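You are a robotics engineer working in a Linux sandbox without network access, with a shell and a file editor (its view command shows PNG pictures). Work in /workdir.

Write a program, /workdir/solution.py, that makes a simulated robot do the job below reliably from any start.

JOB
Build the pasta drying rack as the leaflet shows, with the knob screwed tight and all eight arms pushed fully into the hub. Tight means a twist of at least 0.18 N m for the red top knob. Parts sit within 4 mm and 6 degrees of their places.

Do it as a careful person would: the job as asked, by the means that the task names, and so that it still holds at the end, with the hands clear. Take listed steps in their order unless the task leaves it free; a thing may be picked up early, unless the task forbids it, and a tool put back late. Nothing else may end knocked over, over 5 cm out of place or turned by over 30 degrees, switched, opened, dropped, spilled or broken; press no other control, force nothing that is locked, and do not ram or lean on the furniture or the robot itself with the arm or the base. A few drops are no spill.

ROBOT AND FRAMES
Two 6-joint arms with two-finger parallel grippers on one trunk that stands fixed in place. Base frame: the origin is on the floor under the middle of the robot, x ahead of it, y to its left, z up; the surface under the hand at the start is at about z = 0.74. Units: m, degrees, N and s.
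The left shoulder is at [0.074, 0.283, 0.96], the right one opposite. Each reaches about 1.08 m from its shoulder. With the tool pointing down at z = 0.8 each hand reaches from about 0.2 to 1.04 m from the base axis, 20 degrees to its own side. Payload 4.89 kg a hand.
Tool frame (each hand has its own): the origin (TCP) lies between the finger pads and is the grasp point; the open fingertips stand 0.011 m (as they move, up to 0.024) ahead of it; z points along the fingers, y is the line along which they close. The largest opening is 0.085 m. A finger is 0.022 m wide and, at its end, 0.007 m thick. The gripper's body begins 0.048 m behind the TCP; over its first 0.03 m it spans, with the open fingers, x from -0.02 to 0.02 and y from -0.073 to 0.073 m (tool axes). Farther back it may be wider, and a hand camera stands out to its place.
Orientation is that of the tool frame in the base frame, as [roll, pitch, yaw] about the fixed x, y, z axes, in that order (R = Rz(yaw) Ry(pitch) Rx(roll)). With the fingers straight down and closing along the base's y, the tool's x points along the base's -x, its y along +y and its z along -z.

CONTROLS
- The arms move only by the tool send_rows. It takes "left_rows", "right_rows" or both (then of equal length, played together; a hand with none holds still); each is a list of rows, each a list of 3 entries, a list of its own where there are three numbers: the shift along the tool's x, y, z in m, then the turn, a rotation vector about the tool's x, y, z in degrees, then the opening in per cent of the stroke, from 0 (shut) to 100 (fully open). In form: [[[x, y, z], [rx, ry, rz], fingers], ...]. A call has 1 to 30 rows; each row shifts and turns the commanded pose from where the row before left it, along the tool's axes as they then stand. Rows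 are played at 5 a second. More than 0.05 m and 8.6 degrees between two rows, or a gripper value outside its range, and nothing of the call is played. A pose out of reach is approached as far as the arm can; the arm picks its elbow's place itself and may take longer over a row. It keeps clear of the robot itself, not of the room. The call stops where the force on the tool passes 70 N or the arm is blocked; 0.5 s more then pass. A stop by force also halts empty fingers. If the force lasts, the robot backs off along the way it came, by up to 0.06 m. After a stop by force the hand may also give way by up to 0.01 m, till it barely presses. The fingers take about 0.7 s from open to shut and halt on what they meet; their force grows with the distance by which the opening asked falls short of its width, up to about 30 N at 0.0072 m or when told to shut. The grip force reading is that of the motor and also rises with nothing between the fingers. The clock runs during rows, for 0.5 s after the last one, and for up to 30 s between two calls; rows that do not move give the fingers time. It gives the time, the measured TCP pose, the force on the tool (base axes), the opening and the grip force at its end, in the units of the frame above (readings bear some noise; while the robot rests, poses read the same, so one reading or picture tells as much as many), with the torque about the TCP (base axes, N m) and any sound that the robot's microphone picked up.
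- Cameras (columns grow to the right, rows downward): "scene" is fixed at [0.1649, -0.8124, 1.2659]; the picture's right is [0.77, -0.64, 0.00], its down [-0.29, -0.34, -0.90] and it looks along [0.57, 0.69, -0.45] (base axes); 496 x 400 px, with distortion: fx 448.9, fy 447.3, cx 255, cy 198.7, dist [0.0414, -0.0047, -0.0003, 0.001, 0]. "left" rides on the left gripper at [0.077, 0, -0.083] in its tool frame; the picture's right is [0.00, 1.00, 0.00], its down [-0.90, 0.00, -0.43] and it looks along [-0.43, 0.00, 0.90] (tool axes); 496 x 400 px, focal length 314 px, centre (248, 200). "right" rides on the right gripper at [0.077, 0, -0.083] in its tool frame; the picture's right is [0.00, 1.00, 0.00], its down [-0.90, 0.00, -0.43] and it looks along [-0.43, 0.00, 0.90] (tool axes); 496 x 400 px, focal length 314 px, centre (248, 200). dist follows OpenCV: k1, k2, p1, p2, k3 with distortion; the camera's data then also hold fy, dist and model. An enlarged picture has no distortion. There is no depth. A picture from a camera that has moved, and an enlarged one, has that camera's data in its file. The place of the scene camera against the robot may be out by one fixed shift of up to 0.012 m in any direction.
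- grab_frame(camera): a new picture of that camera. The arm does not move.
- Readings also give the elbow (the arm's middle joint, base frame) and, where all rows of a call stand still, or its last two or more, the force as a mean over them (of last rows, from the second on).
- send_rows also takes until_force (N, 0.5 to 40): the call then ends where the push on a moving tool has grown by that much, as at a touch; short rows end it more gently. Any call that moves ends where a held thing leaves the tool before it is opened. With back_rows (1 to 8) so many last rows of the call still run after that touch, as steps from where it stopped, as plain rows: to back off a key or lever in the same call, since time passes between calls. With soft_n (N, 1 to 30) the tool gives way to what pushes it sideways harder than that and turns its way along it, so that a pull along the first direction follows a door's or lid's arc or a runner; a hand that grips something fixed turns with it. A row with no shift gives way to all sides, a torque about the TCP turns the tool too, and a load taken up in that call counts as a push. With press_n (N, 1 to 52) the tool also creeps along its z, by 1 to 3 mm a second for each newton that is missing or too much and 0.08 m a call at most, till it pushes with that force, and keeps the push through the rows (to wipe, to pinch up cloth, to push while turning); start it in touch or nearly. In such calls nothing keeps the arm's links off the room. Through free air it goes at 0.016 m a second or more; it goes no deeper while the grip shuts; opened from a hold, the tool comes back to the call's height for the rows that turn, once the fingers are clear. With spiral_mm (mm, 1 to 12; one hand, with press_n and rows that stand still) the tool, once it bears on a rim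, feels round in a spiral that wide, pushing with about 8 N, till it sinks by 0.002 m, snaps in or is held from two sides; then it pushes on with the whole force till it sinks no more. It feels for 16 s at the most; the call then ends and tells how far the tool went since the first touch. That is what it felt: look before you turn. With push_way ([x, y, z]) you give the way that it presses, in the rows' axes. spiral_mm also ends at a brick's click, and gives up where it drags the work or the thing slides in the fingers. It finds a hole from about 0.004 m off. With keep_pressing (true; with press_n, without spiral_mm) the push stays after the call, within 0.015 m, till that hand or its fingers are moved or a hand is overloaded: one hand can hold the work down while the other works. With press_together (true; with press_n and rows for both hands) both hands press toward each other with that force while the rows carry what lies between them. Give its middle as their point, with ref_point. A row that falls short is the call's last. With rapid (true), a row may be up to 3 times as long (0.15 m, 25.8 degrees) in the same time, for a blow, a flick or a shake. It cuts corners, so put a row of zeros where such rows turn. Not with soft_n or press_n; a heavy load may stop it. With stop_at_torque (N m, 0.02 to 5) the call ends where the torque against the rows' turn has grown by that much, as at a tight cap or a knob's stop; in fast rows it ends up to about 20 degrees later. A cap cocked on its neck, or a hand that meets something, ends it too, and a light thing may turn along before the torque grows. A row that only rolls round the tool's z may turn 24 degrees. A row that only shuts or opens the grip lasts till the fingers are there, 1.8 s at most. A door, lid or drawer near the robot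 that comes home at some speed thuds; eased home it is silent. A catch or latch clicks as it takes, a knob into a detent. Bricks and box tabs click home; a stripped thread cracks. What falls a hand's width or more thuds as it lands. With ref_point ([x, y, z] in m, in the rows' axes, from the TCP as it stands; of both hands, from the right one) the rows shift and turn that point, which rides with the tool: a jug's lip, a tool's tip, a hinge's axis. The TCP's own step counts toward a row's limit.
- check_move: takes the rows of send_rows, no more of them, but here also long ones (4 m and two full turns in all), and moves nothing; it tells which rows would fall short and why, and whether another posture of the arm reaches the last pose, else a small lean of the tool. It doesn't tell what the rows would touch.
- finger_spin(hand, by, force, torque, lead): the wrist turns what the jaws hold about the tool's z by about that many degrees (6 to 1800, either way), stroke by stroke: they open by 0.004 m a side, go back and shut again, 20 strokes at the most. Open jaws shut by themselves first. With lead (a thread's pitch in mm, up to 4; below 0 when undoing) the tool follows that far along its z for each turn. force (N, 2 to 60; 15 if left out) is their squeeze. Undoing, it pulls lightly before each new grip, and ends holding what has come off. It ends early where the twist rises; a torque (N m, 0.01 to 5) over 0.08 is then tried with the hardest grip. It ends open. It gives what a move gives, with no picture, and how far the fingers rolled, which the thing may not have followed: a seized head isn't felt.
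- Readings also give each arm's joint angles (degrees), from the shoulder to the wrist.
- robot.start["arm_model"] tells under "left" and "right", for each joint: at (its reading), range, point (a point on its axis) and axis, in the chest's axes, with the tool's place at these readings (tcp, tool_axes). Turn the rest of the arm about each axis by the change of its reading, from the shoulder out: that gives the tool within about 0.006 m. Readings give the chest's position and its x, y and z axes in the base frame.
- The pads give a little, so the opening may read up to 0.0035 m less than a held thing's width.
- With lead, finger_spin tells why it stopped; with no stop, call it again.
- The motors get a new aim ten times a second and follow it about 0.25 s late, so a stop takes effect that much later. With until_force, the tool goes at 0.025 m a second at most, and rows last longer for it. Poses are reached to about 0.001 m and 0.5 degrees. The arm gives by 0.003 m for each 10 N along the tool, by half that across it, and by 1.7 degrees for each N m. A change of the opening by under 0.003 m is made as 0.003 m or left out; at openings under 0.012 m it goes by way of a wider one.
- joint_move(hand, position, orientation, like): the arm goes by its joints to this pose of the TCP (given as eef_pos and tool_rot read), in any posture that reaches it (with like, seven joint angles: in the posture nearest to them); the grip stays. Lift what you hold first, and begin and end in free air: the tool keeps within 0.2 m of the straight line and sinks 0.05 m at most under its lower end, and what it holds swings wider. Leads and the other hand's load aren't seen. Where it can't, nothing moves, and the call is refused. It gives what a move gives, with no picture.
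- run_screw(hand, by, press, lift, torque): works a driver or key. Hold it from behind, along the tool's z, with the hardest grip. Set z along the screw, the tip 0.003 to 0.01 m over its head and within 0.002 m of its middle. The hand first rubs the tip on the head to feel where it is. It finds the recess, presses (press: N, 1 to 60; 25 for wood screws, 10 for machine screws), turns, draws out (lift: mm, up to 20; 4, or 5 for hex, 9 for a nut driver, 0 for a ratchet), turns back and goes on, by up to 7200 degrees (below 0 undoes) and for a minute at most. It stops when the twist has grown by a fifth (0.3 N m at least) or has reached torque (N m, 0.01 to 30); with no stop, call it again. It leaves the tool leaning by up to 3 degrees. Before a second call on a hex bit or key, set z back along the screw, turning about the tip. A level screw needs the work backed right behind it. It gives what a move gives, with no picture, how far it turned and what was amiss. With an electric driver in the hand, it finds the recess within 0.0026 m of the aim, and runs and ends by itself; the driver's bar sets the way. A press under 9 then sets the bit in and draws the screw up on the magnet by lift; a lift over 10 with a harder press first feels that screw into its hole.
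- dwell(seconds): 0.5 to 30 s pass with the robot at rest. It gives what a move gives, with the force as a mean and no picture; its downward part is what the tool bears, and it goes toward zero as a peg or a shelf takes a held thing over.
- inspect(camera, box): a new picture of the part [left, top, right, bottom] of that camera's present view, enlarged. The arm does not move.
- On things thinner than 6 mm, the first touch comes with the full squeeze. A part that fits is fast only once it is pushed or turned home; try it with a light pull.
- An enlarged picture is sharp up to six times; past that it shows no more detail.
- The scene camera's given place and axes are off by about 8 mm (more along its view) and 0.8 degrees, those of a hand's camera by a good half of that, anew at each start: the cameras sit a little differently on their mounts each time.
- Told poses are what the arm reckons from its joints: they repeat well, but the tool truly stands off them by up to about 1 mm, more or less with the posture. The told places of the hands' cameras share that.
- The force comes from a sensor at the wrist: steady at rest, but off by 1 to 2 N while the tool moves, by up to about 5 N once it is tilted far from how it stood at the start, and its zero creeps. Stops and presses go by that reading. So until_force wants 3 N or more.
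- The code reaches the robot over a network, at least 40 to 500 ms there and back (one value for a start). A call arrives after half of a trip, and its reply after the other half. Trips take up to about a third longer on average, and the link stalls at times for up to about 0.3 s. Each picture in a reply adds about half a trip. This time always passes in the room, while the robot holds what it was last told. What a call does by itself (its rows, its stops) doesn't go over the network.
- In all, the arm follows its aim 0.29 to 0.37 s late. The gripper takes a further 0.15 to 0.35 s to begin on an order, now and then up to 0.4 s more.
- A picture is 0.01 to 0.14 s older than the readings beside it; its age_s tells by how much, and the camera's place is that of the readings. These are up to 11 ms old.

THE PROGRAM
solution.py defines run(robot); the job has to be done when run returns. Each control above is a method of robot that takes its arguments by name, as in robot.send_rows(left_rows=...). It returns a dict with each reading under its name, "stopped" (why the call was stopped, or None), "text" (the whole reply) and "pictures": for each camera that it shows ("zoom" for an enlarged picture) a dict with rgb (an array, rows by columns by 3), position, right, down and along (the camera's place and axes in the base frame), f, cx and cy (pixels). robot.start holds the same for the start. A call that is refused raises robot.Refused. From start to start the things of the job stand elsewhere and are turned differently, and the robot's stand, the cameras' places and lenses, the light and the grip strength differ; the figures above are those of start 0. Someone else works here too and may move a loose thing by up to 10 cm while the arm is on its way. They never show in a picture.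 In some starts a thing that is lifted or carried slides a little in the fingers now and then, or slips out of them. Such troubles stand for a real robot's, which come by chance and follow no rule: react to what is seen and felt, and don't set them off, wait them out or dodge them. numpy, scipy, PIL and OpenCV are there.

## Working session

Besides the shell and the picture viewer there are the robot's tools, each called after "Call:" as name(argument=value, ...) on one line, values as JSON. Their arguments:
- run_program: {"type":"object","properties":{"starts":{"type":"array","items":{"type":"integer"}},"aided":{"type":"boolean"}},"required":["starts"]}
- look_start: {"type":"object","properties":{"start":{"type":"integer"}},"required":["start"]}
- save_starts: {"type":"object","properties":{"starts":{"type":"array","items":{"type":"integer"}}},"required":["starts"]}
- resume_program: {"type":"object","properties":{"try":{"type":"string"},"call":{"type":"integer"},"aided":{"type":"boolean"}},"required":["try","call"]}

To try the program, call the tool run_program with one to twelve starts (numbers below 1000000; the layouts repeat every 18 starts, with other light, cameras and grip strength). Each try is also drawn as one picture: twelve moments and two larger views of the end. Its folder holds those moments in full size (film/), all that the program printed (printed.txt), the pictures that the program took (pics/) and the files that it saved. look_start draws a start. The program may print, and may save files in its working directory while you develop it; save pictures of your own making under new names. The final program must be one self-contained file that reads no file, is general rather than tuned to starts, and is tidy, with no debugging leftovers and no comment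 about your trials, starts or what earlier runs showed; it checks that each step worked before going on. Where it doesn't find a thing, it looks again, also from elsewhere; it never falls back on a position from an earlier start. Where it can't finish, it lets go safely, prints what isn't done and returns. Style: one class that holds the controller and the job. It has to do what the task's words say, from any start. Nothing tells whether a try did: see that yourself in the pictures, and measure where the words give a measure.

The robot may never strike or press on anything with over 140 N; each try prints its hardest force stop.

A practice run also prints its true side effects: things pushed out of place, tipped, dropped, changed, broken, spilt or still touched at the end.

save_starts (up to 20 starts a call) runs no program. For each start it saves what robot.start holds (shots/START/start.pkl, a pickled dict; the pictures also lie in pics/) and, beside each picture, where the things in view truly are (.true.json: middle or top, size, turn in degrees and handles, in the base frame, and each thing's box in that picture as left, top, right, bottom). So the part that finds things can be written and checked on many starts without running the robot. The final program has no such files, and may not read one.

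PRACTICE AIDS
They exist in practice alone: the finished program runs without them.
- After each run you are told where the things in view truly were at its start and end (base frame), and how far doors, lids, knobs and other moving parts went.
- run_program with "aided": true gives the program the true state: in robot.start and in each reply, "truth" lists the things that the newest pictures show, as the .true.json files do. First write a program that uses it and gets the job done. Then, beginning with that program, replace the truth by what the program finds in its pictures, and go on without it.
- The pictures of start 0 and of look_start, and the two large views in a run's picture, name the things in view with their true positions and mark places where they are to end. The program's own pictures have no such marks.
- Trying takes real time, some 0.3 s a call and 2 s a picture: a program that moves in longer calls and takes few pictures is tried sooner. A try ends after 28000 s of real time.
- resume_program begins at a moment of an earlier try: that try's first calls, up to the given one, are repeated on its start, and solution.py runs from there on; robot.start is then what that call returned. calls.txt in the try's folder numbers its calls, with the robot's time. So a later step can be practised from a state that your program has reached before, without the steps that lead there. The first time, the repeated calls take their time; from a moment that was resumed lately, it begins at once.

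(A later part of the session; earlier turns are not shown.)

```bash
cd /workdir && sed -n 75,118p runs/068_start104/calls.txt | tr '\n' ';'; echo; ls runs/068_start104/pics | grep png | sed -n 20,45p | tr '\n' ' '; ls runs/068_start104/film; cat src/g_job.py
```

```text
75 186.3 s send_rows;76 186.6 s inspect;77 189.8 s send_rows;78 190.1 s inspect;79 195.8 s send_rows;80 196.1 s inspect;81 196.5 s inspect;82 198.0 s send_rows;83 199.2 s send_rows;84 200.3 s send_rows;85 203.6 s send_rows;86 208.5 s send_rows;87 210.9 s send_rows;88 212.3 s send_rows;89 212.6 s inspect;90 213.1 s inspect;91 218.3 s send_rows;92 224.2 s send_rows;93 225.3 s send_rows;94 225.6 s inspect;95 227.7 s send_rows;96 230.3 s send_rows;97 230.6 s inspect;98 232.5 s send_rows;99 234.1 s send_rows;100 237.1 s send_rows;101 238.3 s send_rows;102 239.4 s send_rows;103 243.6 s send_rows;104 246.2 s send_rows;105 246.5 s grab_frame;106 249.2 s send_rows;107 249.5 s grab_frame;108 253.1 s send_rows;109 255.7 s send_rows;110 256.0 s grab_frame;111 258.7 s send_rows;112 259.0 s grab_frame;113 264.0 s send_rows;114 264.3 s grab_frame;115 268.4 s send_rows;116 268.7 s grab_frame;117 284.6 s send_rows;118 287.8 s send_rows;
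070_zoom.png 073_zoom.png 084_zoom.png 086_zoom.png 090_zoom.png 096_zoom.png 098_zoom.png 101_zoom.png 102_zoom.png 111_zoom.png 112_zoom.png 117_zoom.png 120_zoom.png 129_left.png 131_left.png 135_right.png 137_right.png 139_right.png 142_right.png 146_left.png 148_left.png 150_left.png 152_left.png 156_right.png 158_right.png 160_right.png 00_0s.png
01_39s.png
02_89s.png
03_120s.png
04_153s.png
05_196s.png
06_268s.png
07_366s.png
08_472s.png
09_611s.png
10_859s.png
11_1055s.png
    # ------------------------------------------------------------ keeping track of the rack

    def fitted(self, kind):
        return [thing for thing in self.built if thing.kind == kind]

    def add(self, kind, seat, hole=None):
        """Enters a part as being on the rack; it counts as home once it has been seen there."""
        thing = part(kind, self.rack @ seat)
        thing.seat, thing.offset, thing.hole, thing.home = seat, pose(), hole, False
        self.built.append(thing)
        return thing

    def place_rack(self, at):
        self.rack = shift(at[:3, 3]) @ turn(Z, heading(at[:3, 0]))
        for thing in self.built:
            thing.at = self.rack @ thing.seat @ thing.offset

    def measure(self, base, views, other=None, slack=None, hand="right"):
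        """Measures the rack by one of its parts, and another part in the same views; says whether they were seen.

        A part of the loose stack that is not seen no longer counts as home, nor does what lies on it.
        """
        pivot = shift(middle(base))
        movable = [(base, freedom(pivot, (3, 3, 1), (0.05, 0.05, 2)))] + ([(other, slack)] if other else [])
        locate(movable, views, without(self.things(), base, other), [view for view in views if view.hand != hand])
        self.note("measure", views[-1], *[thing for thing, _ in movable])
        found, seen = other.at if other else None, all(thing.match > 0.45 and thing.seen > 20 for thing, _ in movable)
        self.place_rack(base.at @ inverse(base.seat @ base.offset) if seen else self.rack)
        if other:
            other.at = found
        if base.match <= 0.45 and not self.tight:
            for thing in self.built[max(list(SEATS).index(base.kind), 1):]:
                thing.home = False
        return seen

    def judge(self, thing):
        """Takes over the measured pose of a part on the rack, and tells from it whether the part is home."""
        thing.offset = inverse(self.rack @ thing.seat) @ thing.at
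        thing.out = apply(thing.offset, thing.shape.middle)[2] - thing.shape.middle[2]
        thing.home = thing.out < 0.0025 and angle(thing.offset[:3, 2], Z) < 4
        self.note("judge", None, thing, thing.out)
        if thing.home:
            thing.at, thing.offset = self.rack @ thing.seat, pose()

    def play(self, thing):
        """The freedom of a part that is on the rack, but may not be home."""
        return freedom(thing.at, (1.5, 1.5, 4), (1.5, 1.5, 0.01 if thing.kind in ("arm", "collar", "knob") else 1.5))

    def find_rack(self, views):
        """Finds the rack afresh: where it stood, or else wherever a foot is to be seen."""
        body = joined([(thing.kind, thing.seat) for thing in self.built if thing.home and thing.kind != "arm"])
        readings = []
        for at in chain([self.rack], foot_places(views, self.table)):
            readings.append(Record(kind="rack", shape=body, at=at))
            locate([(readings[-1], freedom(at, (6, 6, 1), (0.05, 0.05, 4)))], views, self.fixtures)
            if readings[0].match > 0.6:
                break
        best = max(readings, key=lambda each: each.match)
        self.note("rack", views[-1], best)
        if best.match < 0.4:
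            raise Setback("the rack is not to be seen")
        self.place_rack(self.turned_by_arms(best, views) if self.fitted("arm") else best.at)

    def turned_by_arms(self, body, views):
        """The pose of the rack with the heading that its arms show; its body looks the same after a quarter turn."""
        arms = joined([("arm", arm.seat) for arm in self.fitted("arm")])
        poses = sorted((body.at @ turn(Z, yaw) for yaw in range(0, 360, 90)),
                       key=lambda at: angle(at[:3, 0], self.rack[:3, 0]))
        readings = [Record(kind="arms", shape=arms, at=at) for at in poses]
        for each in readings:
            locate([(each, freedom(each.at, 0.5, (0.05, 0.05, 4)))], views, [body])
        best = max(readings, key=lambda each: each.match + 0.05 * (each is readings[0]))
        self.note("arms", views[-1], *readings)
        return best.at if best.match > 0.4 else poses[0]

    def see_seated(self, thing, views):
        """Judges a part that should be on the rack, an arm by its ball; says whether it is there."""
        mark = part("ball" if thing.kind == "arm" else thing.kind, thing.at)
        locate_along(mark, self.play(thing), views, [*self.fixtures, *without(self.built, thing)],
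                     STACK[thing.kind].entry if thing.kind in STACK else HOLE_DEPTH)
        self.note("seated", views[-1], mark)
        if mark.match < 0.45 or mark.seen < 8:
            return False
        thing.at = mark.at
        self.judge(thing)
        return True

    def find_on_rack(self, views):
        """Looks, from the bottom up, whether the parts that are not known to be home are on the rack."""
        self.built = [thing for thing in self.built if thing.home]
        places = [(kind, self.seat(kind), None) for kind in SEATS if not self.fitted(kind)]
        for kind, seat, hole in places or [("arm", arm_seat(hole), hole) for hole in self.free_holes()]:
            thing = self.add(kind, seat, hole)
            if not self.see_seated(thing, views):
                self.built = without(self.built, thing)
            if places and not thing.home:
                break

    def view_rack(self):
        """Views of the top of the rack from two sides."""
        top = max(skin(thing)[:, 2].max() for thing in self.built)
        return self.watch("right", np.r_[self.rack[:2, 3], top - 0.09], 0.345, -15, (-10, 80))

    def look_again(self):
        """Finds the rack and all the loose parts afresh."""
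        if len(self.built) < 2:
            self.built = []
        views = [view for hand in SIDE for view in self.overview(hand)]
        if self.built:
            self.find_rack(views)
            views += self.view_rack()
            self.find_rack(views)
            self.find_on_rack(views)
        self.find_loose(views)

    # ------------------------------------------------------------ the feet, the post and what goes on it

    def seat(self, kind):
        """Where a part is to be put; the knob first rests on the start of its thread."""
        return shift(THREAD_LENGTH * Z) @ SEATS[kind] if kind == "knob" and not self.tight else SEATS[kind]

    def lay_foot(self):
        thing, options = self.choose("lower foot")
        self.park("left")
        self.pick(thing, options)
        yaw = heading(thing.at[:3, 0])
        site = shift(self.rack[:3, 3])
        foot = self.put_down("right", [site @ turn(Z, yaw + more) for more in (0, 40, -40, 90, -90)])
        self.move("right", shift(0.04 * Z) @ self.aim["right"])
        foot.at = site @ turn(Z, heading(foot.at[:3, 0]))
        if not self.confirm("right", foot) or length(foot.at[:3, 3] - site[:3, 3]) > 0.015:
            raise Setback("the lower foot does not lie in its place")
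        self.loose = without(self.loose, foot)
        self.place_rack(foot.at)
        self.add("lower foot", pose()).home = True

    def in_hand(self, hand, tool, sinking=3):
        """The held part in the base frame, and the freedom that it has between the pads."""
        held = self.held[hand]
        long = held.kind in ("arm", "post") and abs(held.at[2, 2]) < 0.9
        x = unit(held.at[:3, 2] * (1, 0, 1)) if long else X
        pivot = tool @ pose((0, 0, 0.018), np.c_[x, Y, np.cross(x, Y)])
        roll = 10 if long and held.kind == "post" else 0.01 if long else 1
        return part(held.kind, tool @ held.at), freedom(pivot, (5, 1, sinking), (roll, 4, 1))

    def line_up(self, step, seat):
        """Measures the held part against the rack from the side and from above, until it is over its seat."""
        hand, held = "right", self.held["right"]
        for _ in range(3):
            spot = apply(self.rack @ seat, step.hover / 2 * Z)
            zoom = spot + cuboid((-55,) * 3, (55,) * 3)
            seated = self.rack @ seat @ inverse(held.at)
            swept = [self.arm_and_load(hand, seated), arm_points(hand, seated @ shift(-0.08 * Z), STROKE)]
            views = self.watch("left", spot, 0.21, step.watch, (-10, -55, -100), zoom, swept)
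            views.append(self.look(hand, zoom))
            self.check_hold(hand)
            thing, slack = self.in_hand(hand, views[-1].tool)
            if not self.measure(self.fitted(step.onto)[0], views, thing, slack):
                raise Setback(f"the {held.kind} or the {step.onto} is not where it should be")
            held.at = inverse(views[-1].tool) @ thing.at
            goal = shift(step.hover * Z) @ self.rack @ seat @ inverse(held.at)
            if length((goal - self.aim[hand])[:2, 3]) < 0.005 and length(rotation_vector(goal, self.aim[hand])) < 6:
                return zoom
            self.move(hand, goal, step=0.01)
        raise Setback(f"the {held.kind} does not stay still in the fingers")

    def ease(self, force):
        """Presses the right hand's part down while it is twisted and rocked a little."""
        start = self.aim["right"]
        wiggle = [about(self.rack[:3, 3], turn(Z, 2.5 * np.sin(phase)))
                  @ shift(0.001 * np.sin(2 * phase), 0.001 * np.sin(3 * phase), 0) @ start
                  for phase in np.linspace(0, 2 * np.pi, 21)[1:]]
        self.send("right", wiggle, press_n=force, push_way=(-start[2, :3]).tolist())

    def lower_onto(self, step, seat):
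        """Lowers the held part to its seat, stepping aside from a rim; says whether it got there."""
        hand = "right"
        seated = self.rack @ seat @ inverse(self.held[hand].at)

        def height():
            self.check_hold(hand)
            self.note("lowered", None, self.tool(hand)[2, 3] - seated[2, 3])
            return self.tool(hand)[2, 3] - seated[2, 3]

        for aside in SIDESTEPS:
            goal = shift(aside) @ seated
            trim = self.approach(hand, [shift((step.entry + gap) * Z) @ goal for gap in (0.011, 0.007, 0.003)])
            self.move(hand, shift(-0.004 * Z) @ goal @ trim, step=0.002, until_force=5)
            for force in step.easing:
                if height() < 0.0018:
                    return True
                self.ease(force)
                if height() > max(step.entry - 0.003, 0.0035):
                    break
            else:
                return height() < 0.0035
        return False

    def stack(self, kind):
        """Sets a part onto the rack, or again if it is there but not home."""
        hand, step = "right", STACK[kind]
        if self.fitted(kind):
            thing = self.fitted(kind)[0]
            options = self.free_grips(hand, thing, self.obstacles(without(self.things(), thing)))
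            if not options:
                raise Setback(f"the {kind} is not home and can't be taken again")
        else:
            thing, options = self.choose(kind)
        self.park("left")
        self.pick(thing, options)

        def over(seat):
            return shift(step.hover * Z) @ self.rack @ seat @ inverse(self.held[hand].at)

        seats = [self.seat(kind) @ turn(Z, roll) for roll in range(0, 360, step.symmetry)]
        seats = [seat for seat in seats if joints_for(hand, shift(-step.hover * Z) @ over(seat), 6) is not None]
        seats.sort(key=lambda seat: angle((over(seat) @ MOUNT)[:3, 2] * (1, 1, 0), turn(Z, 75)[:3, 0]))
        seat = seats[self.travel(hand, [over(seat) for seat in seats])]
        for _ in range(3):
            zoom = self.line_up(step, seat)
            if self.lower_onto(step, seat):
                break
            self.move(hand, over(seat), step=0.01)
        else:
            raise Setback(f"the {kind} does not go home")
        self.let_go(hand, spare=0.02, back=0.08)
        thing = self.add(kind, seat)
        views = [self.look("left", zoom), self.look(hand, zoom)]
        if not self.measure(self.fitted(step.onto)[0], views, thing, self.play(thing)):
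            raise Setback(f"the {kind} is not to be seen on the rack")
        self.judge(thing)
        if not thing.home:
            raise Setback(f"the {kind} is not home")

    def brace_foot(self, reserved):
        """The left hand takes hold of the end of a foot."""
        around = self.obstacles(self.things(), self.arm_and_load("right", self.aim["right"]), reserved)
        options = [grip for kind in FEET for foot in self.fitted(kind) for grip in self.free_grips(
            "left", foot, around, (-20, 20, 35), suits=lambda foot, grip: length(grip.point - middle(foot)) > 0.07)]
        options.sort(key=lambda grip: grip.cost)
        self.asked["left"] = 0.06
        grip = options[self.travel("left", [grip.tool @ shift(-0.07 * Z) for grip in options], reserved)]
        self.bracing["left"] = True
        self.move("left", grip.tool @ shift(-0.03 * Z))
        stopped = self.move("left", grip.tool, until_force=6)
        if not stopped:
            self.grip("left", 0)
        if stopped or abs(self.opening("left") - grip.width) > 0.004:
            raise Setback("the foot is not between the fingers")

    def tighten(self):
        """Screws the knob down while the left hand holds the rack, and tries its twist."""
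        hand, knob = "right", self.fitted("knob")[0]
        knob.home = False
        tool = tool_down(apply(knob.at, 0.029 * Z), 60)
        self.asked[hand] = 0.05
        self.travel(hand, [shift(0.05 * Z) @ tool])
        if not self.measure(self.fitted("hub")[0], [self.look(hand, skin(self.fitted("hub")[0]))]):
            raise Setback("the hub is not where it should be")
< truncated lines 273-276 >
...rce=6)
        for _ in range(5):
            self.reply = self.robot.finger_spin(hand=hand, by=1800, force=15, torque=KNOB_TWIST, lead=THREAD_PITCH_MM)
            self.aim[hand] = self.tool(hand)
            if self.reply["stopped"]:
                break
        self.grip(hand, 0)
        start = self.aim[hand]
        firm = self.send(hand, [start @ turn(Z, 0.5 * row) for row in range(1, 31)], stop_at_torque=PROOF_TWIST)
        self.release(hand)
        self.release("left")
        knob.seat, knob.offset = SEATS["knob"], pose()
        self.place_rack(self.rack)
        views = self.watch("left", middle(knob), 0.21, -60, [-100], middle(knob) + cuboid((-45,) * 3, (45,) * 3))
        if views and self.measure(self.fitted("hub")[0], views, knob, self.play(knob), hand="left"):
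            self.tight = firm and apply(inverse(self.rack @ knob.seat), middle(knob))[2] - knob.shape.middle[2] < 0.002
            self.note("knob", None, firm, apply(inverse(self.rack @ knob.seat), middle(knob)) - knob.shape.middle)
        self.place_rack(self.rack)
        if not self.tight:
            raise Setback("the knob is not tight")
        knob.home = True

    # ------------------------------------------------------------ the arms

    def free_holes(self):
        return [hole for hole in range(8) if all(thing.hole != hole for thing in self.built)]

    def turn_to_go(self, hole):
        """How far the rack has to be turned, clockwise, for a hole to face the left hand."""
        return (heading((self.rack @ arm_seat(hole))[:3, 2]) - FACING + 10) % 360 - 10

    def hub_grip(self, rack, turned, tilt=HOLD_TILT):
        """The right hand's pose on the top of two flats of the hub, so far short of the end of a turn."""
        top = apply(rack @ SEATS["hub"], (HUB_HEIGHT - 0.0065) * Z)
        return tool_down(top, FACING + turned, tilt) @ shift(-fingertip(2 * HUB_RADIUS) * Z)

    def take_hub(self, tool):
        self.bracing["right"] = True
        if self.move("right", tool, until_force=6):
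            raise Setback("the fingers do not go over the hub")
        self.grip("right", 0)
        if abs(self.opening("right") - 2 * HUB_RADIUS) > 0.004:
            raise Setback("the hub is not between the fingers")

    def turn_rack(self, degrees):
        """Takes the hub afresh, turns the rack clockwise, which can't undo the knob, and keeps hold."""
        hand = "right"
        if self.opening(hand) < 2 * HUB_RADIUS + 0.008:
            self.grip(hand, 0.08)
            self.send(hand, [shift(0.008 * Z) @ self.hub_grip(self.pivot, back) for back in np.linspace(0, degrees, 7)])
        self.take_hub(self.hub_grip(self.pivot, degrees))
        self.send(hand, [self.hub_grip(self.pivot, back) for back in np.linspace(degrees, 0, 9)[1:]])
        self.place_rack(self.rack @ turn(Z, -degrees))

    def present(self, hole):
        """Turns the rack until a hole faces the left hand; the right hand then holds the hub."""
        if not self.bracing["right"]:
            self.park("left")
            hub = self.fitted("hub")[0]
            self.asked["right"] = 0.08
            self.travel("right", [shift(0.07 * Z) @ self.hub_grip(self.rack, (self.turn_to_go(hole) + 10) % 45 - 10)])
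            if not self.measure(hub, [self.look("right", skin(hub))]):
                raise Setback("the hub is not where it should be")
            self.pivot, first = self.rack, (self.turn_to_go(hole) + 10) % 45 - 10
            self.move("right", shift(0.025 * Z) @ self.hub_grip(self.pivot, first))
            self.turn_rack(first)
        for _ in range(round(self.turn_to_go(hole) / 45)):
            self.turn_rack(45)

    def view_hub(self, hole, arm=None):
        """Measures the held hub with the left camera, and judges an arm that is in it."""
        hub, seat = self.fitted("hub")[0], self.rack @ arm_seat(hole)
        self.asked["left"] = STROKE
        self.travel("left", [tool_down(apply(seat, out * Z) + 0.095 * Z, FACING - 180, ARM_TILT)
                             for out in (0.09, 0.11)])
        view = self.look("left", np.vstack([skin(hub), apply(seat, (ARM_LENGTH + HOLE_DEPTH if arm else 0) * Z)]))
        if not self.measure(hub, [view], hand="left"):
            raise Setback("the hub is not where it should be")
        self.holding = self.tool("right")
        if arm and not self.see_seated(arm, [view]):
            raise Setback("the arm is not to be seen in the hub")

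    def arm_pose(self, hole, out):
        """The left hand's pose for the held arm to be so far out of its seat."""
        axis = self.held["left"].at[:3, 2]
        down = unit(Z - axis[2] * axis)
        held = pose(self.held["left"].at[:3, 3], np.c_[down, np.cross(axis, down), axis])
        return self.rack @ arm_seat(hole) @ shift(out * Z) @ inverse(held)

    def seat_now(self, hole):
        """Where an arm's seat is, now that the hand on the hub has given way."""
        return shift((self.tool("right") - self.holding)[:3, 3]) @ self.rack @ arm_seat(hole)

    def tip_out(self, hole):
        """How far the held arm is out of its seat."""
        return (inverse(self.seat_now(hole)) @ self.tool("left") @ self.held["left"].at)[2, 3]

    def pushing(self, hole):
        """The force with which the left hand pushes toward a hole."""
        return self.reply["left_wrist_force"] @ self.seat_now(hole)[:3, 2]

    def see_held_arm(self):
        """Measures how the arm lies in the left hand's fingers."""
        view = self.look("left")
        self.check_hold("left")
        thing, slack = self.in_hand("left", view.tool, sinking=0.15)
        locate_along(thing, slack, [view], self.things(), 0.025)
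        self.note("held", view, thing)
        if thing.match < 0.55:
            raise Setback("the arm does not lie well in the fingers")
        self.held["left"].at = inverse(view.tool) @ thing.at

    def feel_tip(self, hole):
        """Rests the held arm's tip on the hub just under a hole, where one picture tells how far apart they are."""
        hand, held, under = "left", self.held["left"], shift(-0.005 * Z)
        self.move(hand, under @ self.arm_pose(hole, HOLE_DEPTH + 0.008), step=0.012)
        idle = self.pushing(hole)
        for gap in np.arange(-0.003, -0.014, -0.002):
            self.move(hand, under @ self.arm_pose(hole, HOLE_DEPTH + gap), step=0.003)
            if self.pushing(hole) > idle + 3:
                break
        else:
            raise Setback("the arm does not meet the hub")
        slid, seat = HOLE_DEPTH - self.tip_out(hole), self.seat_now(hole)
        view = self.look(hand, apply(seat, cuboid((-12, -12, 4), (16, 12, 28))))
        arm, mouth = view.tool @ held.at @ shift(slid * Z), Record(kind="hole", shape=MOUTH, at=seat)
        tips = [part("tip", shift(higher * Z) @ arm) for higher in (0, -0.003, 0.003, -0.006, 0.006)]
        for tip in tips:
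            fit([(tip, freedom(tip.at, (3, 3, 0.01), 0.01))], [view], (0.0025, 0.0015, 0.0008, 0.0004))
        tip = max(tips, key=lambda each: each.match)
        locate([(mouth, freedom(seat, (1.5, 1.5, 0.01), 0.01))], [view], [tip])
        self.note("tip", view, tip, mouth, slid, (tip.at - arm)[:3, 3], (mouth.at - seat)[:3, 3])
        self.move(hand, under @ self.arm_pose(hole, HOLE_DEPTH + 0.008), step=0.006)
        if tip.match > 0.4:
            ball = apply(arm, SHAPES["ball"].middle)
            found = tip.at[:3, 3] + (seat - mouth.at)[:3, 3] * (mouth.match > 0.35)
            held.at = inverse(view.tool) @ about(ball, swing(arm[:3, 3] - ball, found - ball)) @ arm

    def push_arm(self, hole):
        """Pushes the held arm into a hole, against the give of both hands; says whether it went in."""
        hand = "left"
        self.see_held_arm()
        around = self.obstacles(self.built, self.arm_and_load("right", self.aim["right"]))
        if self.clearance(hand, self.arm_pose(hole, 0), self.opening(hand), around) < 0.005:
            raise Setback("the arm has slid too far in the fingers")
        self.feel_tip(hole)
        trim = self.approach(hand, [self.arm_pose(hole, HOLE_DEPTH + gap) for gap in (0.006, 0.003)])
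        self.move(hand, self.arm_pose(hole, HOLE_DEPTH - 10 * GIVE) @ trim, step=0.002)
        self.note("entered", None, self.tip_out(hole), self.reply["left_wrist_force"])
        if self.tip_out(hole) > HOLE_DEPTH - 0.0013:
            return False
        self.move(hand, self.arm_pose(hole, -20 * GIVE) @ trim, step=0.002)
        self.note("pushed", None, self.tip_out(hole), self.reply["left_wrist_force"])
        self.move(hand, self.arm_pose(hole, (self.pushing(hole) - 22) * GIVE) @ trim, step=0.004)
        self.see_held_arm()
        self.note("out", None, self.tip_out(hole), self.reply["left_wrist_force"])
        return self.tip_out(hole) < HOLE_DEPTH - 0.002

    def insert_arm(self, hole):
        """Brings the held arm to a hole and leaves it there; after a miss it is drawn straight back."""
        hand = "left"
        self.travel(hand, [self.arm_pose(hole, HOLE_DEPTH + 0.035)])
        for _ in range(3):
            clear = self.aim[hand]
            try:
                if self.push_arm(hole):
                    self.let_go(hand, back=0.04)
                    return self.add("arm", arm_seat(hole), hole)
            finally:
                if self.held[hand]:
                    self.move(hand, clear, step=0.006)
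        raise Setback("the arm does not go into the hub")

    def press_home(self, arm, force):
        """Presses on the ball of a tight arm with the sides of the fingers, while a finger backs the hub."""
        hand, outward = "left", (self.rack @ arm.seat)[:3, 2]
        tool = tool_down(apply(arm.at, ARM_LENGTH * Z) + 0.011 * outward + 0.005 * Z, FACING - 180)
        self.asked[hand] = 0.004
        self.travel(hand, [shift(0.03 * outward) @ tool])
        self.release("right")
        backings = [self.hub_grip(self.rack, side, tilt=0) for side in (-90, 90)]
        self.take_hub(backings[self.travel("right", [shift(0.05 * Z) @ each for each in backings])])
        idle, depth = self.pushing(arm.hole), 0
        for _ in range(4):
            depth = min(depth + (force + idle - self.pushing(arm.hole)) * GIVE, arm.out + 1.4 * force * GIVE)
            self.move(hand, shift(-depth * outward) @ tool, step=0.003)
            self.note("pressed", None, arm.out, depth, self.reply["left_wrist_force"], self.tool("right")[:3, 3] / 5)
            if self.pushing(arm.hole) > idle + force - 3:
                break
        for _ in range(3):
            with suppress(Setback):  # the end of a touch can stop a call, as a lost part does
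                self.move(hand, shift(0.03 * outward) @ tool, step=0.006)
                break
        self.release("right")

    def fit_arm(self):
        """Pushes the next arm into the hub, or one again that is not home."""
        arm = next((arm for arm in self.fitted("arm") if not arm.home), None)
        hole = arm.hole if arm else min(self.free_holes(), key=self.turn_to_go)
        if not arm:
            thing, options = self.choose("arm")
            self.present(hole)
            self.view_hub(hole)
            self.pick(thing, options)
            arm = self.insert_arm(hole)
        for force in (33, 41, 48, None):
            arm.offset = pose()
            self.present(hole)
            self.view_hub(hole, arm)
            if arm.home and (arm.out < 0.0013 or not force):
                return
            if force:
                self.press_home(arm, force)
        raise Setback("the arm is not fully in the hub")

    def look_over(self):
        """Looks at the finished rack with both hands off it; an arm that is in doubt will be gone over again."""
        self.release("right")
        self.park("left")
        views = self.view_rack()
        if not views:
            raise Setback("there is no free view of the rack")
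        self.find_rack(views)
        for arm in self.fitted("arm"):
            arm.home = self.see_seated(arm, views) and arm.home
        self.checked = True

    # ------------------------------------------------------------ the whole job

    def to_do(self):
        """The steps that are left, in the order of the leaflet, as (words, method, arguments)."""
        home = [thing.kind for thing in self.built if thing.home]
        steps = [] if "lower foot" in home else [("lay down the lower foot", self.lay_foot, ())]
        steps += [(f"fit the {kind}", self.stack, (kind,)) for kind in STACK if kind not in home]
        steps += [] if self.tight else [("tighten the knob", self.tighten, ())]
        steps += [(f"push in arm {number + 1}", self.fit_arm, ()) for number in range(home.count("arm"), KIT["arm"])]
        return steps + ([] if self.checked else [("look the rack over", self.look_over, ())])

    def free_hands(self):
        """Puts back what the hands hold and lets go of the rack."""
        for hand in SIDE:
            if self.held[hand]:
                self.grip(hand, 0)
                if self.opening(hand) > 0.004:
                    self.held[hand].width = self.opening(hand)
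                    thing = part(self.held[hand].kind, self.held[hand].origin)
                    self.put_down(hand, [thing.at, *self.spots(thing, levelled(thing.kind, thing.at))[:40]])
                else:
                    self.held[hand] = None
                    self.move(hand, self.aim[hand] @ shift(-0.03 * Z))
        for hand in SIDE:
            self.release(hand)

    def build(self):
        troubled, fewest = False, len(self.to_do())
        while self.to_do() and self.setbacks < PATIENCE:
            try:
                if troubled:
                    self.free_hands()
                if self.rack is None:
                    self.take_stock()
                elif troubled and not self.informed:
                    self.look_again()
                troubled = self.informed = False
                for _, step, arguments in self.to_do()[:1]:
                    self.clear_site()
                    step(*arguments)
                    if len(self.to_do()) < fewest:
                        fewest, self.setbacks = len(self.to_do()), 0
                    self.note("done", None, _)
            except (Setback, ValueError, self.robot.Refused) as trouble:
                print(f"Setback: {trouble}.")
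                troubled, self.setbacks = True, self.setbacks + 1

    def finish(self):
        """Takes the hands clear and says what is not done."""
        for action in (self.free_hands, lambda: self.park("left"), lambda: self.park("right")):
            try:
                action()
            except (Setback, self.robot.Refused) as trouble:
                print(f"Setback: {trouble}.")
        undone = [words for words, _, _ in self.to_do()]
        print("Not done: " + ", ".join(undone) + "." if undone else "The rack is built.")


def run(robot):
    builder = RackBuilder(robot)
    try:
        builder.build()
    finally:
        builder.finish()
```

```bash
cd /workdir && cat src/c_robot.py src/e_take.py
```

```text
# ---------------------------------------------------------------- the robot's arms

STROKE = 0.085
CAMERA_TILT = 25.45
MOUNT = shift(0.077, 0, -0.0825) @ turn(Y, -CAMERA_TILT) @ turn(Z, 90)
SHOULDER = np.array([0.06, -0.42, 0.96])
UPPER_ARM, FOREARM, ELBOW_OFFSET, WRIST_OFFSET, WRIST_LINK, HAND_LINK = 0.425, 0.392, 0.007, 0.127, 0.1, 0.242
JOINT_LOW = np.array([-100, -60, 22, -62, 22, -172])
JOINT_HIGH = np.array([100, 100, 155, 268, 158, 172])
MIRROR = {"right": np.eye(4), "left": np.diag([1.0, -1, 1, 1])}
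OTHER = {"right": "left", "left": "right"}


def linkage(joints):
    """The right arm's tool pose, and its links as (from, to, radius), at these joint angles."""
    pan, lift, elbow, pitch, swing, roll = np.radians(joints)
    ahead = np.array([np.cos(pan), np.sin(pan), 0])
    side = np.array([-ahead[1], ahead[0], 0])
    bend = SHOULDER + ELBOW_OFFSET * side + UPPER_ARM * (np.sin(lift) * ahead + np.cos(lift) * Z)
    first = bend + FOREARM * (np.sin(lift + elbow) * ahead + np.cos(lift + elbow) * Z)
    second = first + WRIST_OFFSET * side
    slope = lift + elbow - pitch
    link = np.cos(slope) * ahead - np.sin(slope) * Z
    third = second + WRIST_LINK * link
    z = np.cos(swing) * side - np.sin(swing) * (np.cos(slope) * Z + np.sin(slope) * ahead)
    x = -np.cos(roll) * link - np.sin(roll) * np.cross(z, link)
    links = [(bend - 0.01 * side, bend + 0.13 * side, 0.065), (bend, first, 0.05), (first - 0.02 * side, second, 0.05),
             (second - 0.02 * link, third + 0.01 * link, 0.048), (third - 0.02 * z, third + 0.09 * z, 0.045)]
    return pose(third + HAND_LINK * z, np.c_[x, np.cross(z, x), z]), links


def tool_at(hand, joints):
    return MIRROR[hand] @ linkage(joints)[0] @ MIRROR[hand]


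def links_at(hand, joints):
    return [(apply(MIRROR[hand], a), apply(MIRROR[hand], b), radius) for a, b, radius in linkage(joints)[1]]


def joints_for(hand, tool, margin=0.0):
    """The joint angles for a tool pose, or None where it is out of comfortable reach."""
    tool = MIRROR[hand] @ tool @ MIRROR[hand]
    x, z = tool[:3, 0], tool[:3, 2]
    third = tool[:3, 3] - HAND_LINK * z - SHOULDER
    reach = np.hypot(third[0], third[1])
    if reach < 0.2:
        return None
    pan = np.arctan2(third[1], third[0]) - np.arcsin((ELBOW_OFFSET + WRIST_OFFSET) / reach)
    ahead = np.array([np.cos(pan), np.sin(pan), 0])
    swing = np.arccos(np.clip(z[1] * ahead[0] - z[0] * ahead[1], -1, 1))
    slope = np.arctan2(-z @ ahead, -z[2])
    link = np.cos(slope) * ahead - np.sin(slope) * Z
    first = third - WRIST_LINK * link
    out, up = first @ ahead, first[2]
    bent = (out ** 2 + up ** 2 - UPPER_ARM ** 2 - FOREARM ** 2) / (2 * UPPER_ARM * FOREARM)
    if abs(bent) > 1:
        return None
    elbow = np.arccos(bent)
    lift = np.arctan2(out, up) - np.arctan2(FOREARM * np.sin(elbow), UPPER_ARM + FOREARM * bent)
    roll = np.arctan2(-x @ np.cross(z, link), -x @ link)
    joints = np.degrees([pan, lift, elbow, lift + elbow - slope, swing, roll])
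    joints[3] = (joints[3] + 76) % 360 - 76
    return joints if (joints > JOINT_LOW + margin).all() and (joints < JOINT_HIGH - margin).all() else None


def fingertip(opening):
    """How far the fingertips stand ahead of the TCP."""
    return np.sqrt(0.0573 ** 2 - (opening / 2 - 0.0055) ** 2) - 0.0327


def hand_boxes(opening):
    """The hand as (low, high) boxes in the tool frame, for its half with y > 0."""
    pad, tip = opening / 2, fingertip(opening)
    return np.array([[(-0.011, pad, tip - 0.014), (0.011, pad + 0.008, tip)],
                     [(-0.011, pad, tip - 0.040), (0.011, pad + 0.014, tip - 0.014)],
                     [(-0.018, max(pad - 0.004, 0), -0.05), (0.018, pad + 0.026, tip - 0.040)],
                     [(-0.020, 0, -0.11), (0.020, 0.072, -0.048)],
                     [(-0.056, 0, -0.16), (0.040, 0.040, -0.083)],
                     [(0.030, 0, -0.12), (0.102, 0.016, -0.079)]])


def hand_shape(opening):
    """What of the hand can hide something from a camera."""
    return Record(solids=[solid(cuboid((low[0] - 1, 500 * opening, low[2] - 1), high + 1) * (1, side, 1), "hand")
                          for low, high in 1000 * hand_boxes(opening)[:3] for side in (1, -1)])


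def hand_heights(tool, opening):
    """The lowest point of each of the hand's boxes."""
    boxes, up = hand_boxes(opening), tool[2, :3]
    return tool[2, 3] + (boxes[..., ::2] * up[::2]).min(1).sum(1) - boxes[:, 1, 1] * abs(up[1])


def hand_gaps(tool, opening, points):
    """The distance of each point from the hand."""
    local = apply(inverse(tool), points)
    local[:, 1] = abs(local[:, 1])
    boxes = hand_boxes(opening)[:, :, None]
    beyond = np.maximum(boxes[:, 0] - local, local - boxes[:, 1])
    return (length(np.maximum(beyond, 0)) + np.minimum(beyond.max(2), 0)).min(0)


def link_balls(hand, joints):
    """The forearm and wrist as centres and radii of balls."""
    balls = [(centre, radius) for a, b, radius in links_at(hand, joints)
             for centre in np.linspace(a, b, int(length(b - a) / 0.035) + 2)]
    return np.array([b[0] for b in balls]), np.array([b[1] for b in balls])


def straight(start, end, step=0.045, degrees=8.0):
    """Poses along a straight line, without the first one."""
    spin = rotation_vector(start, end)
    count = int(max(length(end[:3, 3] - start[:3, 3]) / step, length(spin) / degrees)) + 1
    return [shift((end[:3, 3] - start[:3, 3]) * share) @ start @ turn(spin, share)
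            for share in np.arange(1, count + 1) / count]


def by_joints(hand, start, end):
    """Poses along an even turn of all joints, without the first one."""
    count = int(abs(end - start).max() / 8) + 1
    while True:
        poses = [tool_at(hand, joints) for joints in np.linspace(start, end, count + 1)]
        worst = max(max(length(b[:3, 3] - a[:3, 3]) / 0.046, length(rotation_vector(a, b)) / 8.2)
                    for a, b in zip(poses, poses[1:]))
        if worst <= 1:
            return poses[1:]
        count = int(count * worst) + 1


def arm_points(hand, tool, opening):
    """Points on the surface of a hand and its arm."""
    boxes = [np.stack(np.meshgrid(*[np.linspace(a, b, int((b - a) / 0.008) + 2) for a, b in box.T]), -1).reshape(-1, 3)
             for box in hand_boxes(opening)]
    points = [apply(tool, np.vstack(boxes) * (1, side, 1)) for side in (1, -1)]
    joints = joints_for(hand, tool, -15)
    if joints is not None:
        ways = np.array([unit(way) for way in product((-1, 0, 1), repeat=3)])
        points += [centre + radius * ways for centre, radius in zip(*link_balls(hand, joints))]
    return np.vstack(points)


def looking_at(target, distance, yaw=0.0, tilt=0.0):
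    """The tool pose whose camera has the target a little above the middle of its picture."""
    camera = tool_down((0, 0, 0), yaw, tilt) @ MOUNT
    return tool_down(target - apply(camera, distance * unit([0, -0.15, 1])), yaw, tilt)


# ---------------------------------------------------------------- ways to take a part

LOOK_BACK, FOOT_ROLL = 0.11, 52

# Where a lying round part can be taken: (place along its axis, width, cost).
STATIONS = {
    "post": [(z / 1000, 0.024, abs(z - 85) / 60) for z in (60, 85, 110, 135, 158)],
    "arm": [(z / 1000, 0.010, abs(z - 80) / 40) for z in (8, 20, 35, 50, 65, 73, 80, 90, 100)] + [(0.123, 0.015, 1.5)],
    "hub": [(0.014, 0.058, 0)],
    "collar": [(0.006, 0.034, 0)],
    "knob": [(0.015, 0.032, 0)],
}


def pinches(thing):
    """The places where the fingers can close on a thing: (point, direction, width, cost)."""
    axes = thing.at[:3, :3]
    if thing.kind in FEET and upright(thing):
        return [(apply(thing.at, (x / 1000, 0, 0.017)), axes[:, 1], 0.036, abs(abs(x) - 36) / 40)
                for x in (-75, -55, -36, 36, 55, 75)]
    if thing.kind in FEET:
        return [(middle(thing) + x / 1000 * axes[:, 0] + 0.014 * Z, axes[:, 2], FOOT_HEIGHT, abs(abs(x) - 36) / 40)
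                for x in (-55, -36, 36, 55)]
    if upright(thing):
        z, width, _ = (0.198, 0.034, 0) if thing.kind == "post" else STATIONS[thing.kind][0]
        return [(apply(thing.at, z * Z), axes @ turn(Z, yaw)[:3, 0], width, 0)
                for yaw in range(0, 180, 45 if thing.kind == "hub" else 15)]
    return [(apply(thing.at, z * Z), unit(np.cross(Z, axes[:, 2])), width, cost)
            for z, width, cost in STATIONS[thing.kind]]


def grips(thing, table_height, tilts, leans=(0,)):
    """Tool poses for taking a thing from above: tilted about the line of closing, leaning about a lying axis."""
    deepest = {"arm": 0.008, "post": 0.012, "collar": 0.0035, "knob": 0.009, "hub": 0.005}.get(thing.kind, 0.010)
    found = []
    for (point, closing, width, cost), side, tilt, lean in product(pinches(thing), (1, -1), tilts, leans):
        up = Z
        if thing.kind in FEET or not upright(thing):
            axis = thing.at[:3, 0 if thing.kind in FEET else 2]
            closing = apply(turn(axis, lean), closing)
            up = np.cross(axis, closing)
            up = up * np.sign(up[2])
        elif lean:
            continue
        y = side * unit(closing - (closing @ up) * up)
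        depth = min(deepest, point[2] - table_height - 0.001 - abs(y[2]) * (width / 2 + 0.011))
        if depth < 0.0015:
            continue
        corner = np.array([-0.011 * np.clip(tilt / 15, -1, 1), 0, fingertip(width)])
        turned_down = pose(point - depth * up, np.c_[np.cross(y, up), y, up]) @ turn(Y, 180 + tilt)
        spare = (0.011 - abs(corner[0])) * abs(np.sin(np.radians(tilt)))
        found.append(Record(tool=shift(spare * up) @ turned_down @ shift(-corner), width=width, tilt=tilt,
                            lean=lean, point=point, cost=cost + abs(tilt) / 40 + abs(lean) / 4))
    return found


def fit_for_work(thing, grip):
    """Whether a part can go from this grip straight to its seat."""
    toward_camera = thing.at[:3, 2] @ grip.tool[:3, 0]
    station = apply(inverse(thing.at), grip.point)[2]
    if thing.kind == "arm":
        return toward_camera > 0 and 0.07 < station < 0.095
    if thing.kind == "post" and not upright(thing):
        return toward_camera < 0 and station < 0.12
    return thing.at[2, 2] > 0.7


def laid_down(thing, grip):
    """The pose over the origin in which a held part is put down; one that has toppled gets a quarter turn.

    A foot that lay on its side is set on its edge, rolled so far that it tips over into its place.
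    """
    if thing.kind in FEET and not upright(thing):
        flat = levelled(thing.kind, thing.at)[:3, :3]
        return resting(thing.kind, turn(unit(np.cross(flat[:, 2], Z)), FOOT_ROLL) @ pose(axes=flat))
    toppled = thing.kind in ("hub", "collar", "knob") and thing.at[2, 2] < 0.7
    return levelled(thing.kind, turn(grip.tool[:3, 1], -90 * np.sign(grip.tilt) * toppled) @ thing.at)


def right_way_up(kind, at):
    """The pose that a part is taken to have once let go; the hub and the collar are the same either way up."""
    if kind in FEET and 0.7 < at[2, 2] < 0.9:
        edge = min(skin(part(kind, at)), key=lambda point: point[2])
        return about(edge, swing(at[:3, 2], Z)) @ at
    flipped = kind in ("hub", "collar") and at[2, 2] < -0.7
    return at @ about(SHAPES[kind].middle, turn(X, 180)) if flipped else at


def lies_on(upper, lower):
    """Whether one thing lies on another."""
    above, below = skin(upper), skin(lower)
    if above[:, 2].max() < below[:, 2].max() - 0.012 or length(middle(upper) - middle(lower)) > 0.3:
        return False
    over = cKDTree(below[:, :2]).query(above[:, :2], distance_upper_bound=0.002)[0] < 1
    under = cKDTree(above[:, :2]).query(below[:, :2], distance_upper_bound=0.002)[0] < 1
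    return over.sum() > 5 and above[over, 2].mean() > below[under, 2].mean() + 0.004


def room_around(things):
    """For each grid cell, how far it is from the nearest of the things."""
    return ndimage.distance_transform_edt(~footprint(things)) * CELL


def free_spots(thing, flat, room, near):
    """Poses where a part can lie, given its pose over the origin: roomy ones near a point first."""
    places = GRID[::6, ::6][(room[::6, ::6] > 0.02) & (GRID[::6, ::6, 0] < 0.9)]
    found = []
    for yaw in range(-180, 180, 20):
        at = turn(Z, yaw) @ flat
        gaps = room[cells(places[:, None] + apply(at, thing.shape.skin[::25])[:, :2])].min(1)
        costs = 0.08 * length(places - near[:2]) - np.minimum(gaps, 0.04) + abs(yaw) / 40000
        costs[gaps < 0.012] = np.inf
        while np.isfinite(costs).any():
            best = costs.argmin()
            found.append((costs[best], shift(*places[best], near[2]) @ at))
            costs[length(places - places[best]) < 0.06] = np.inf
    return [at for _, at in sorted(found, key=lambda each: each[0])]
```

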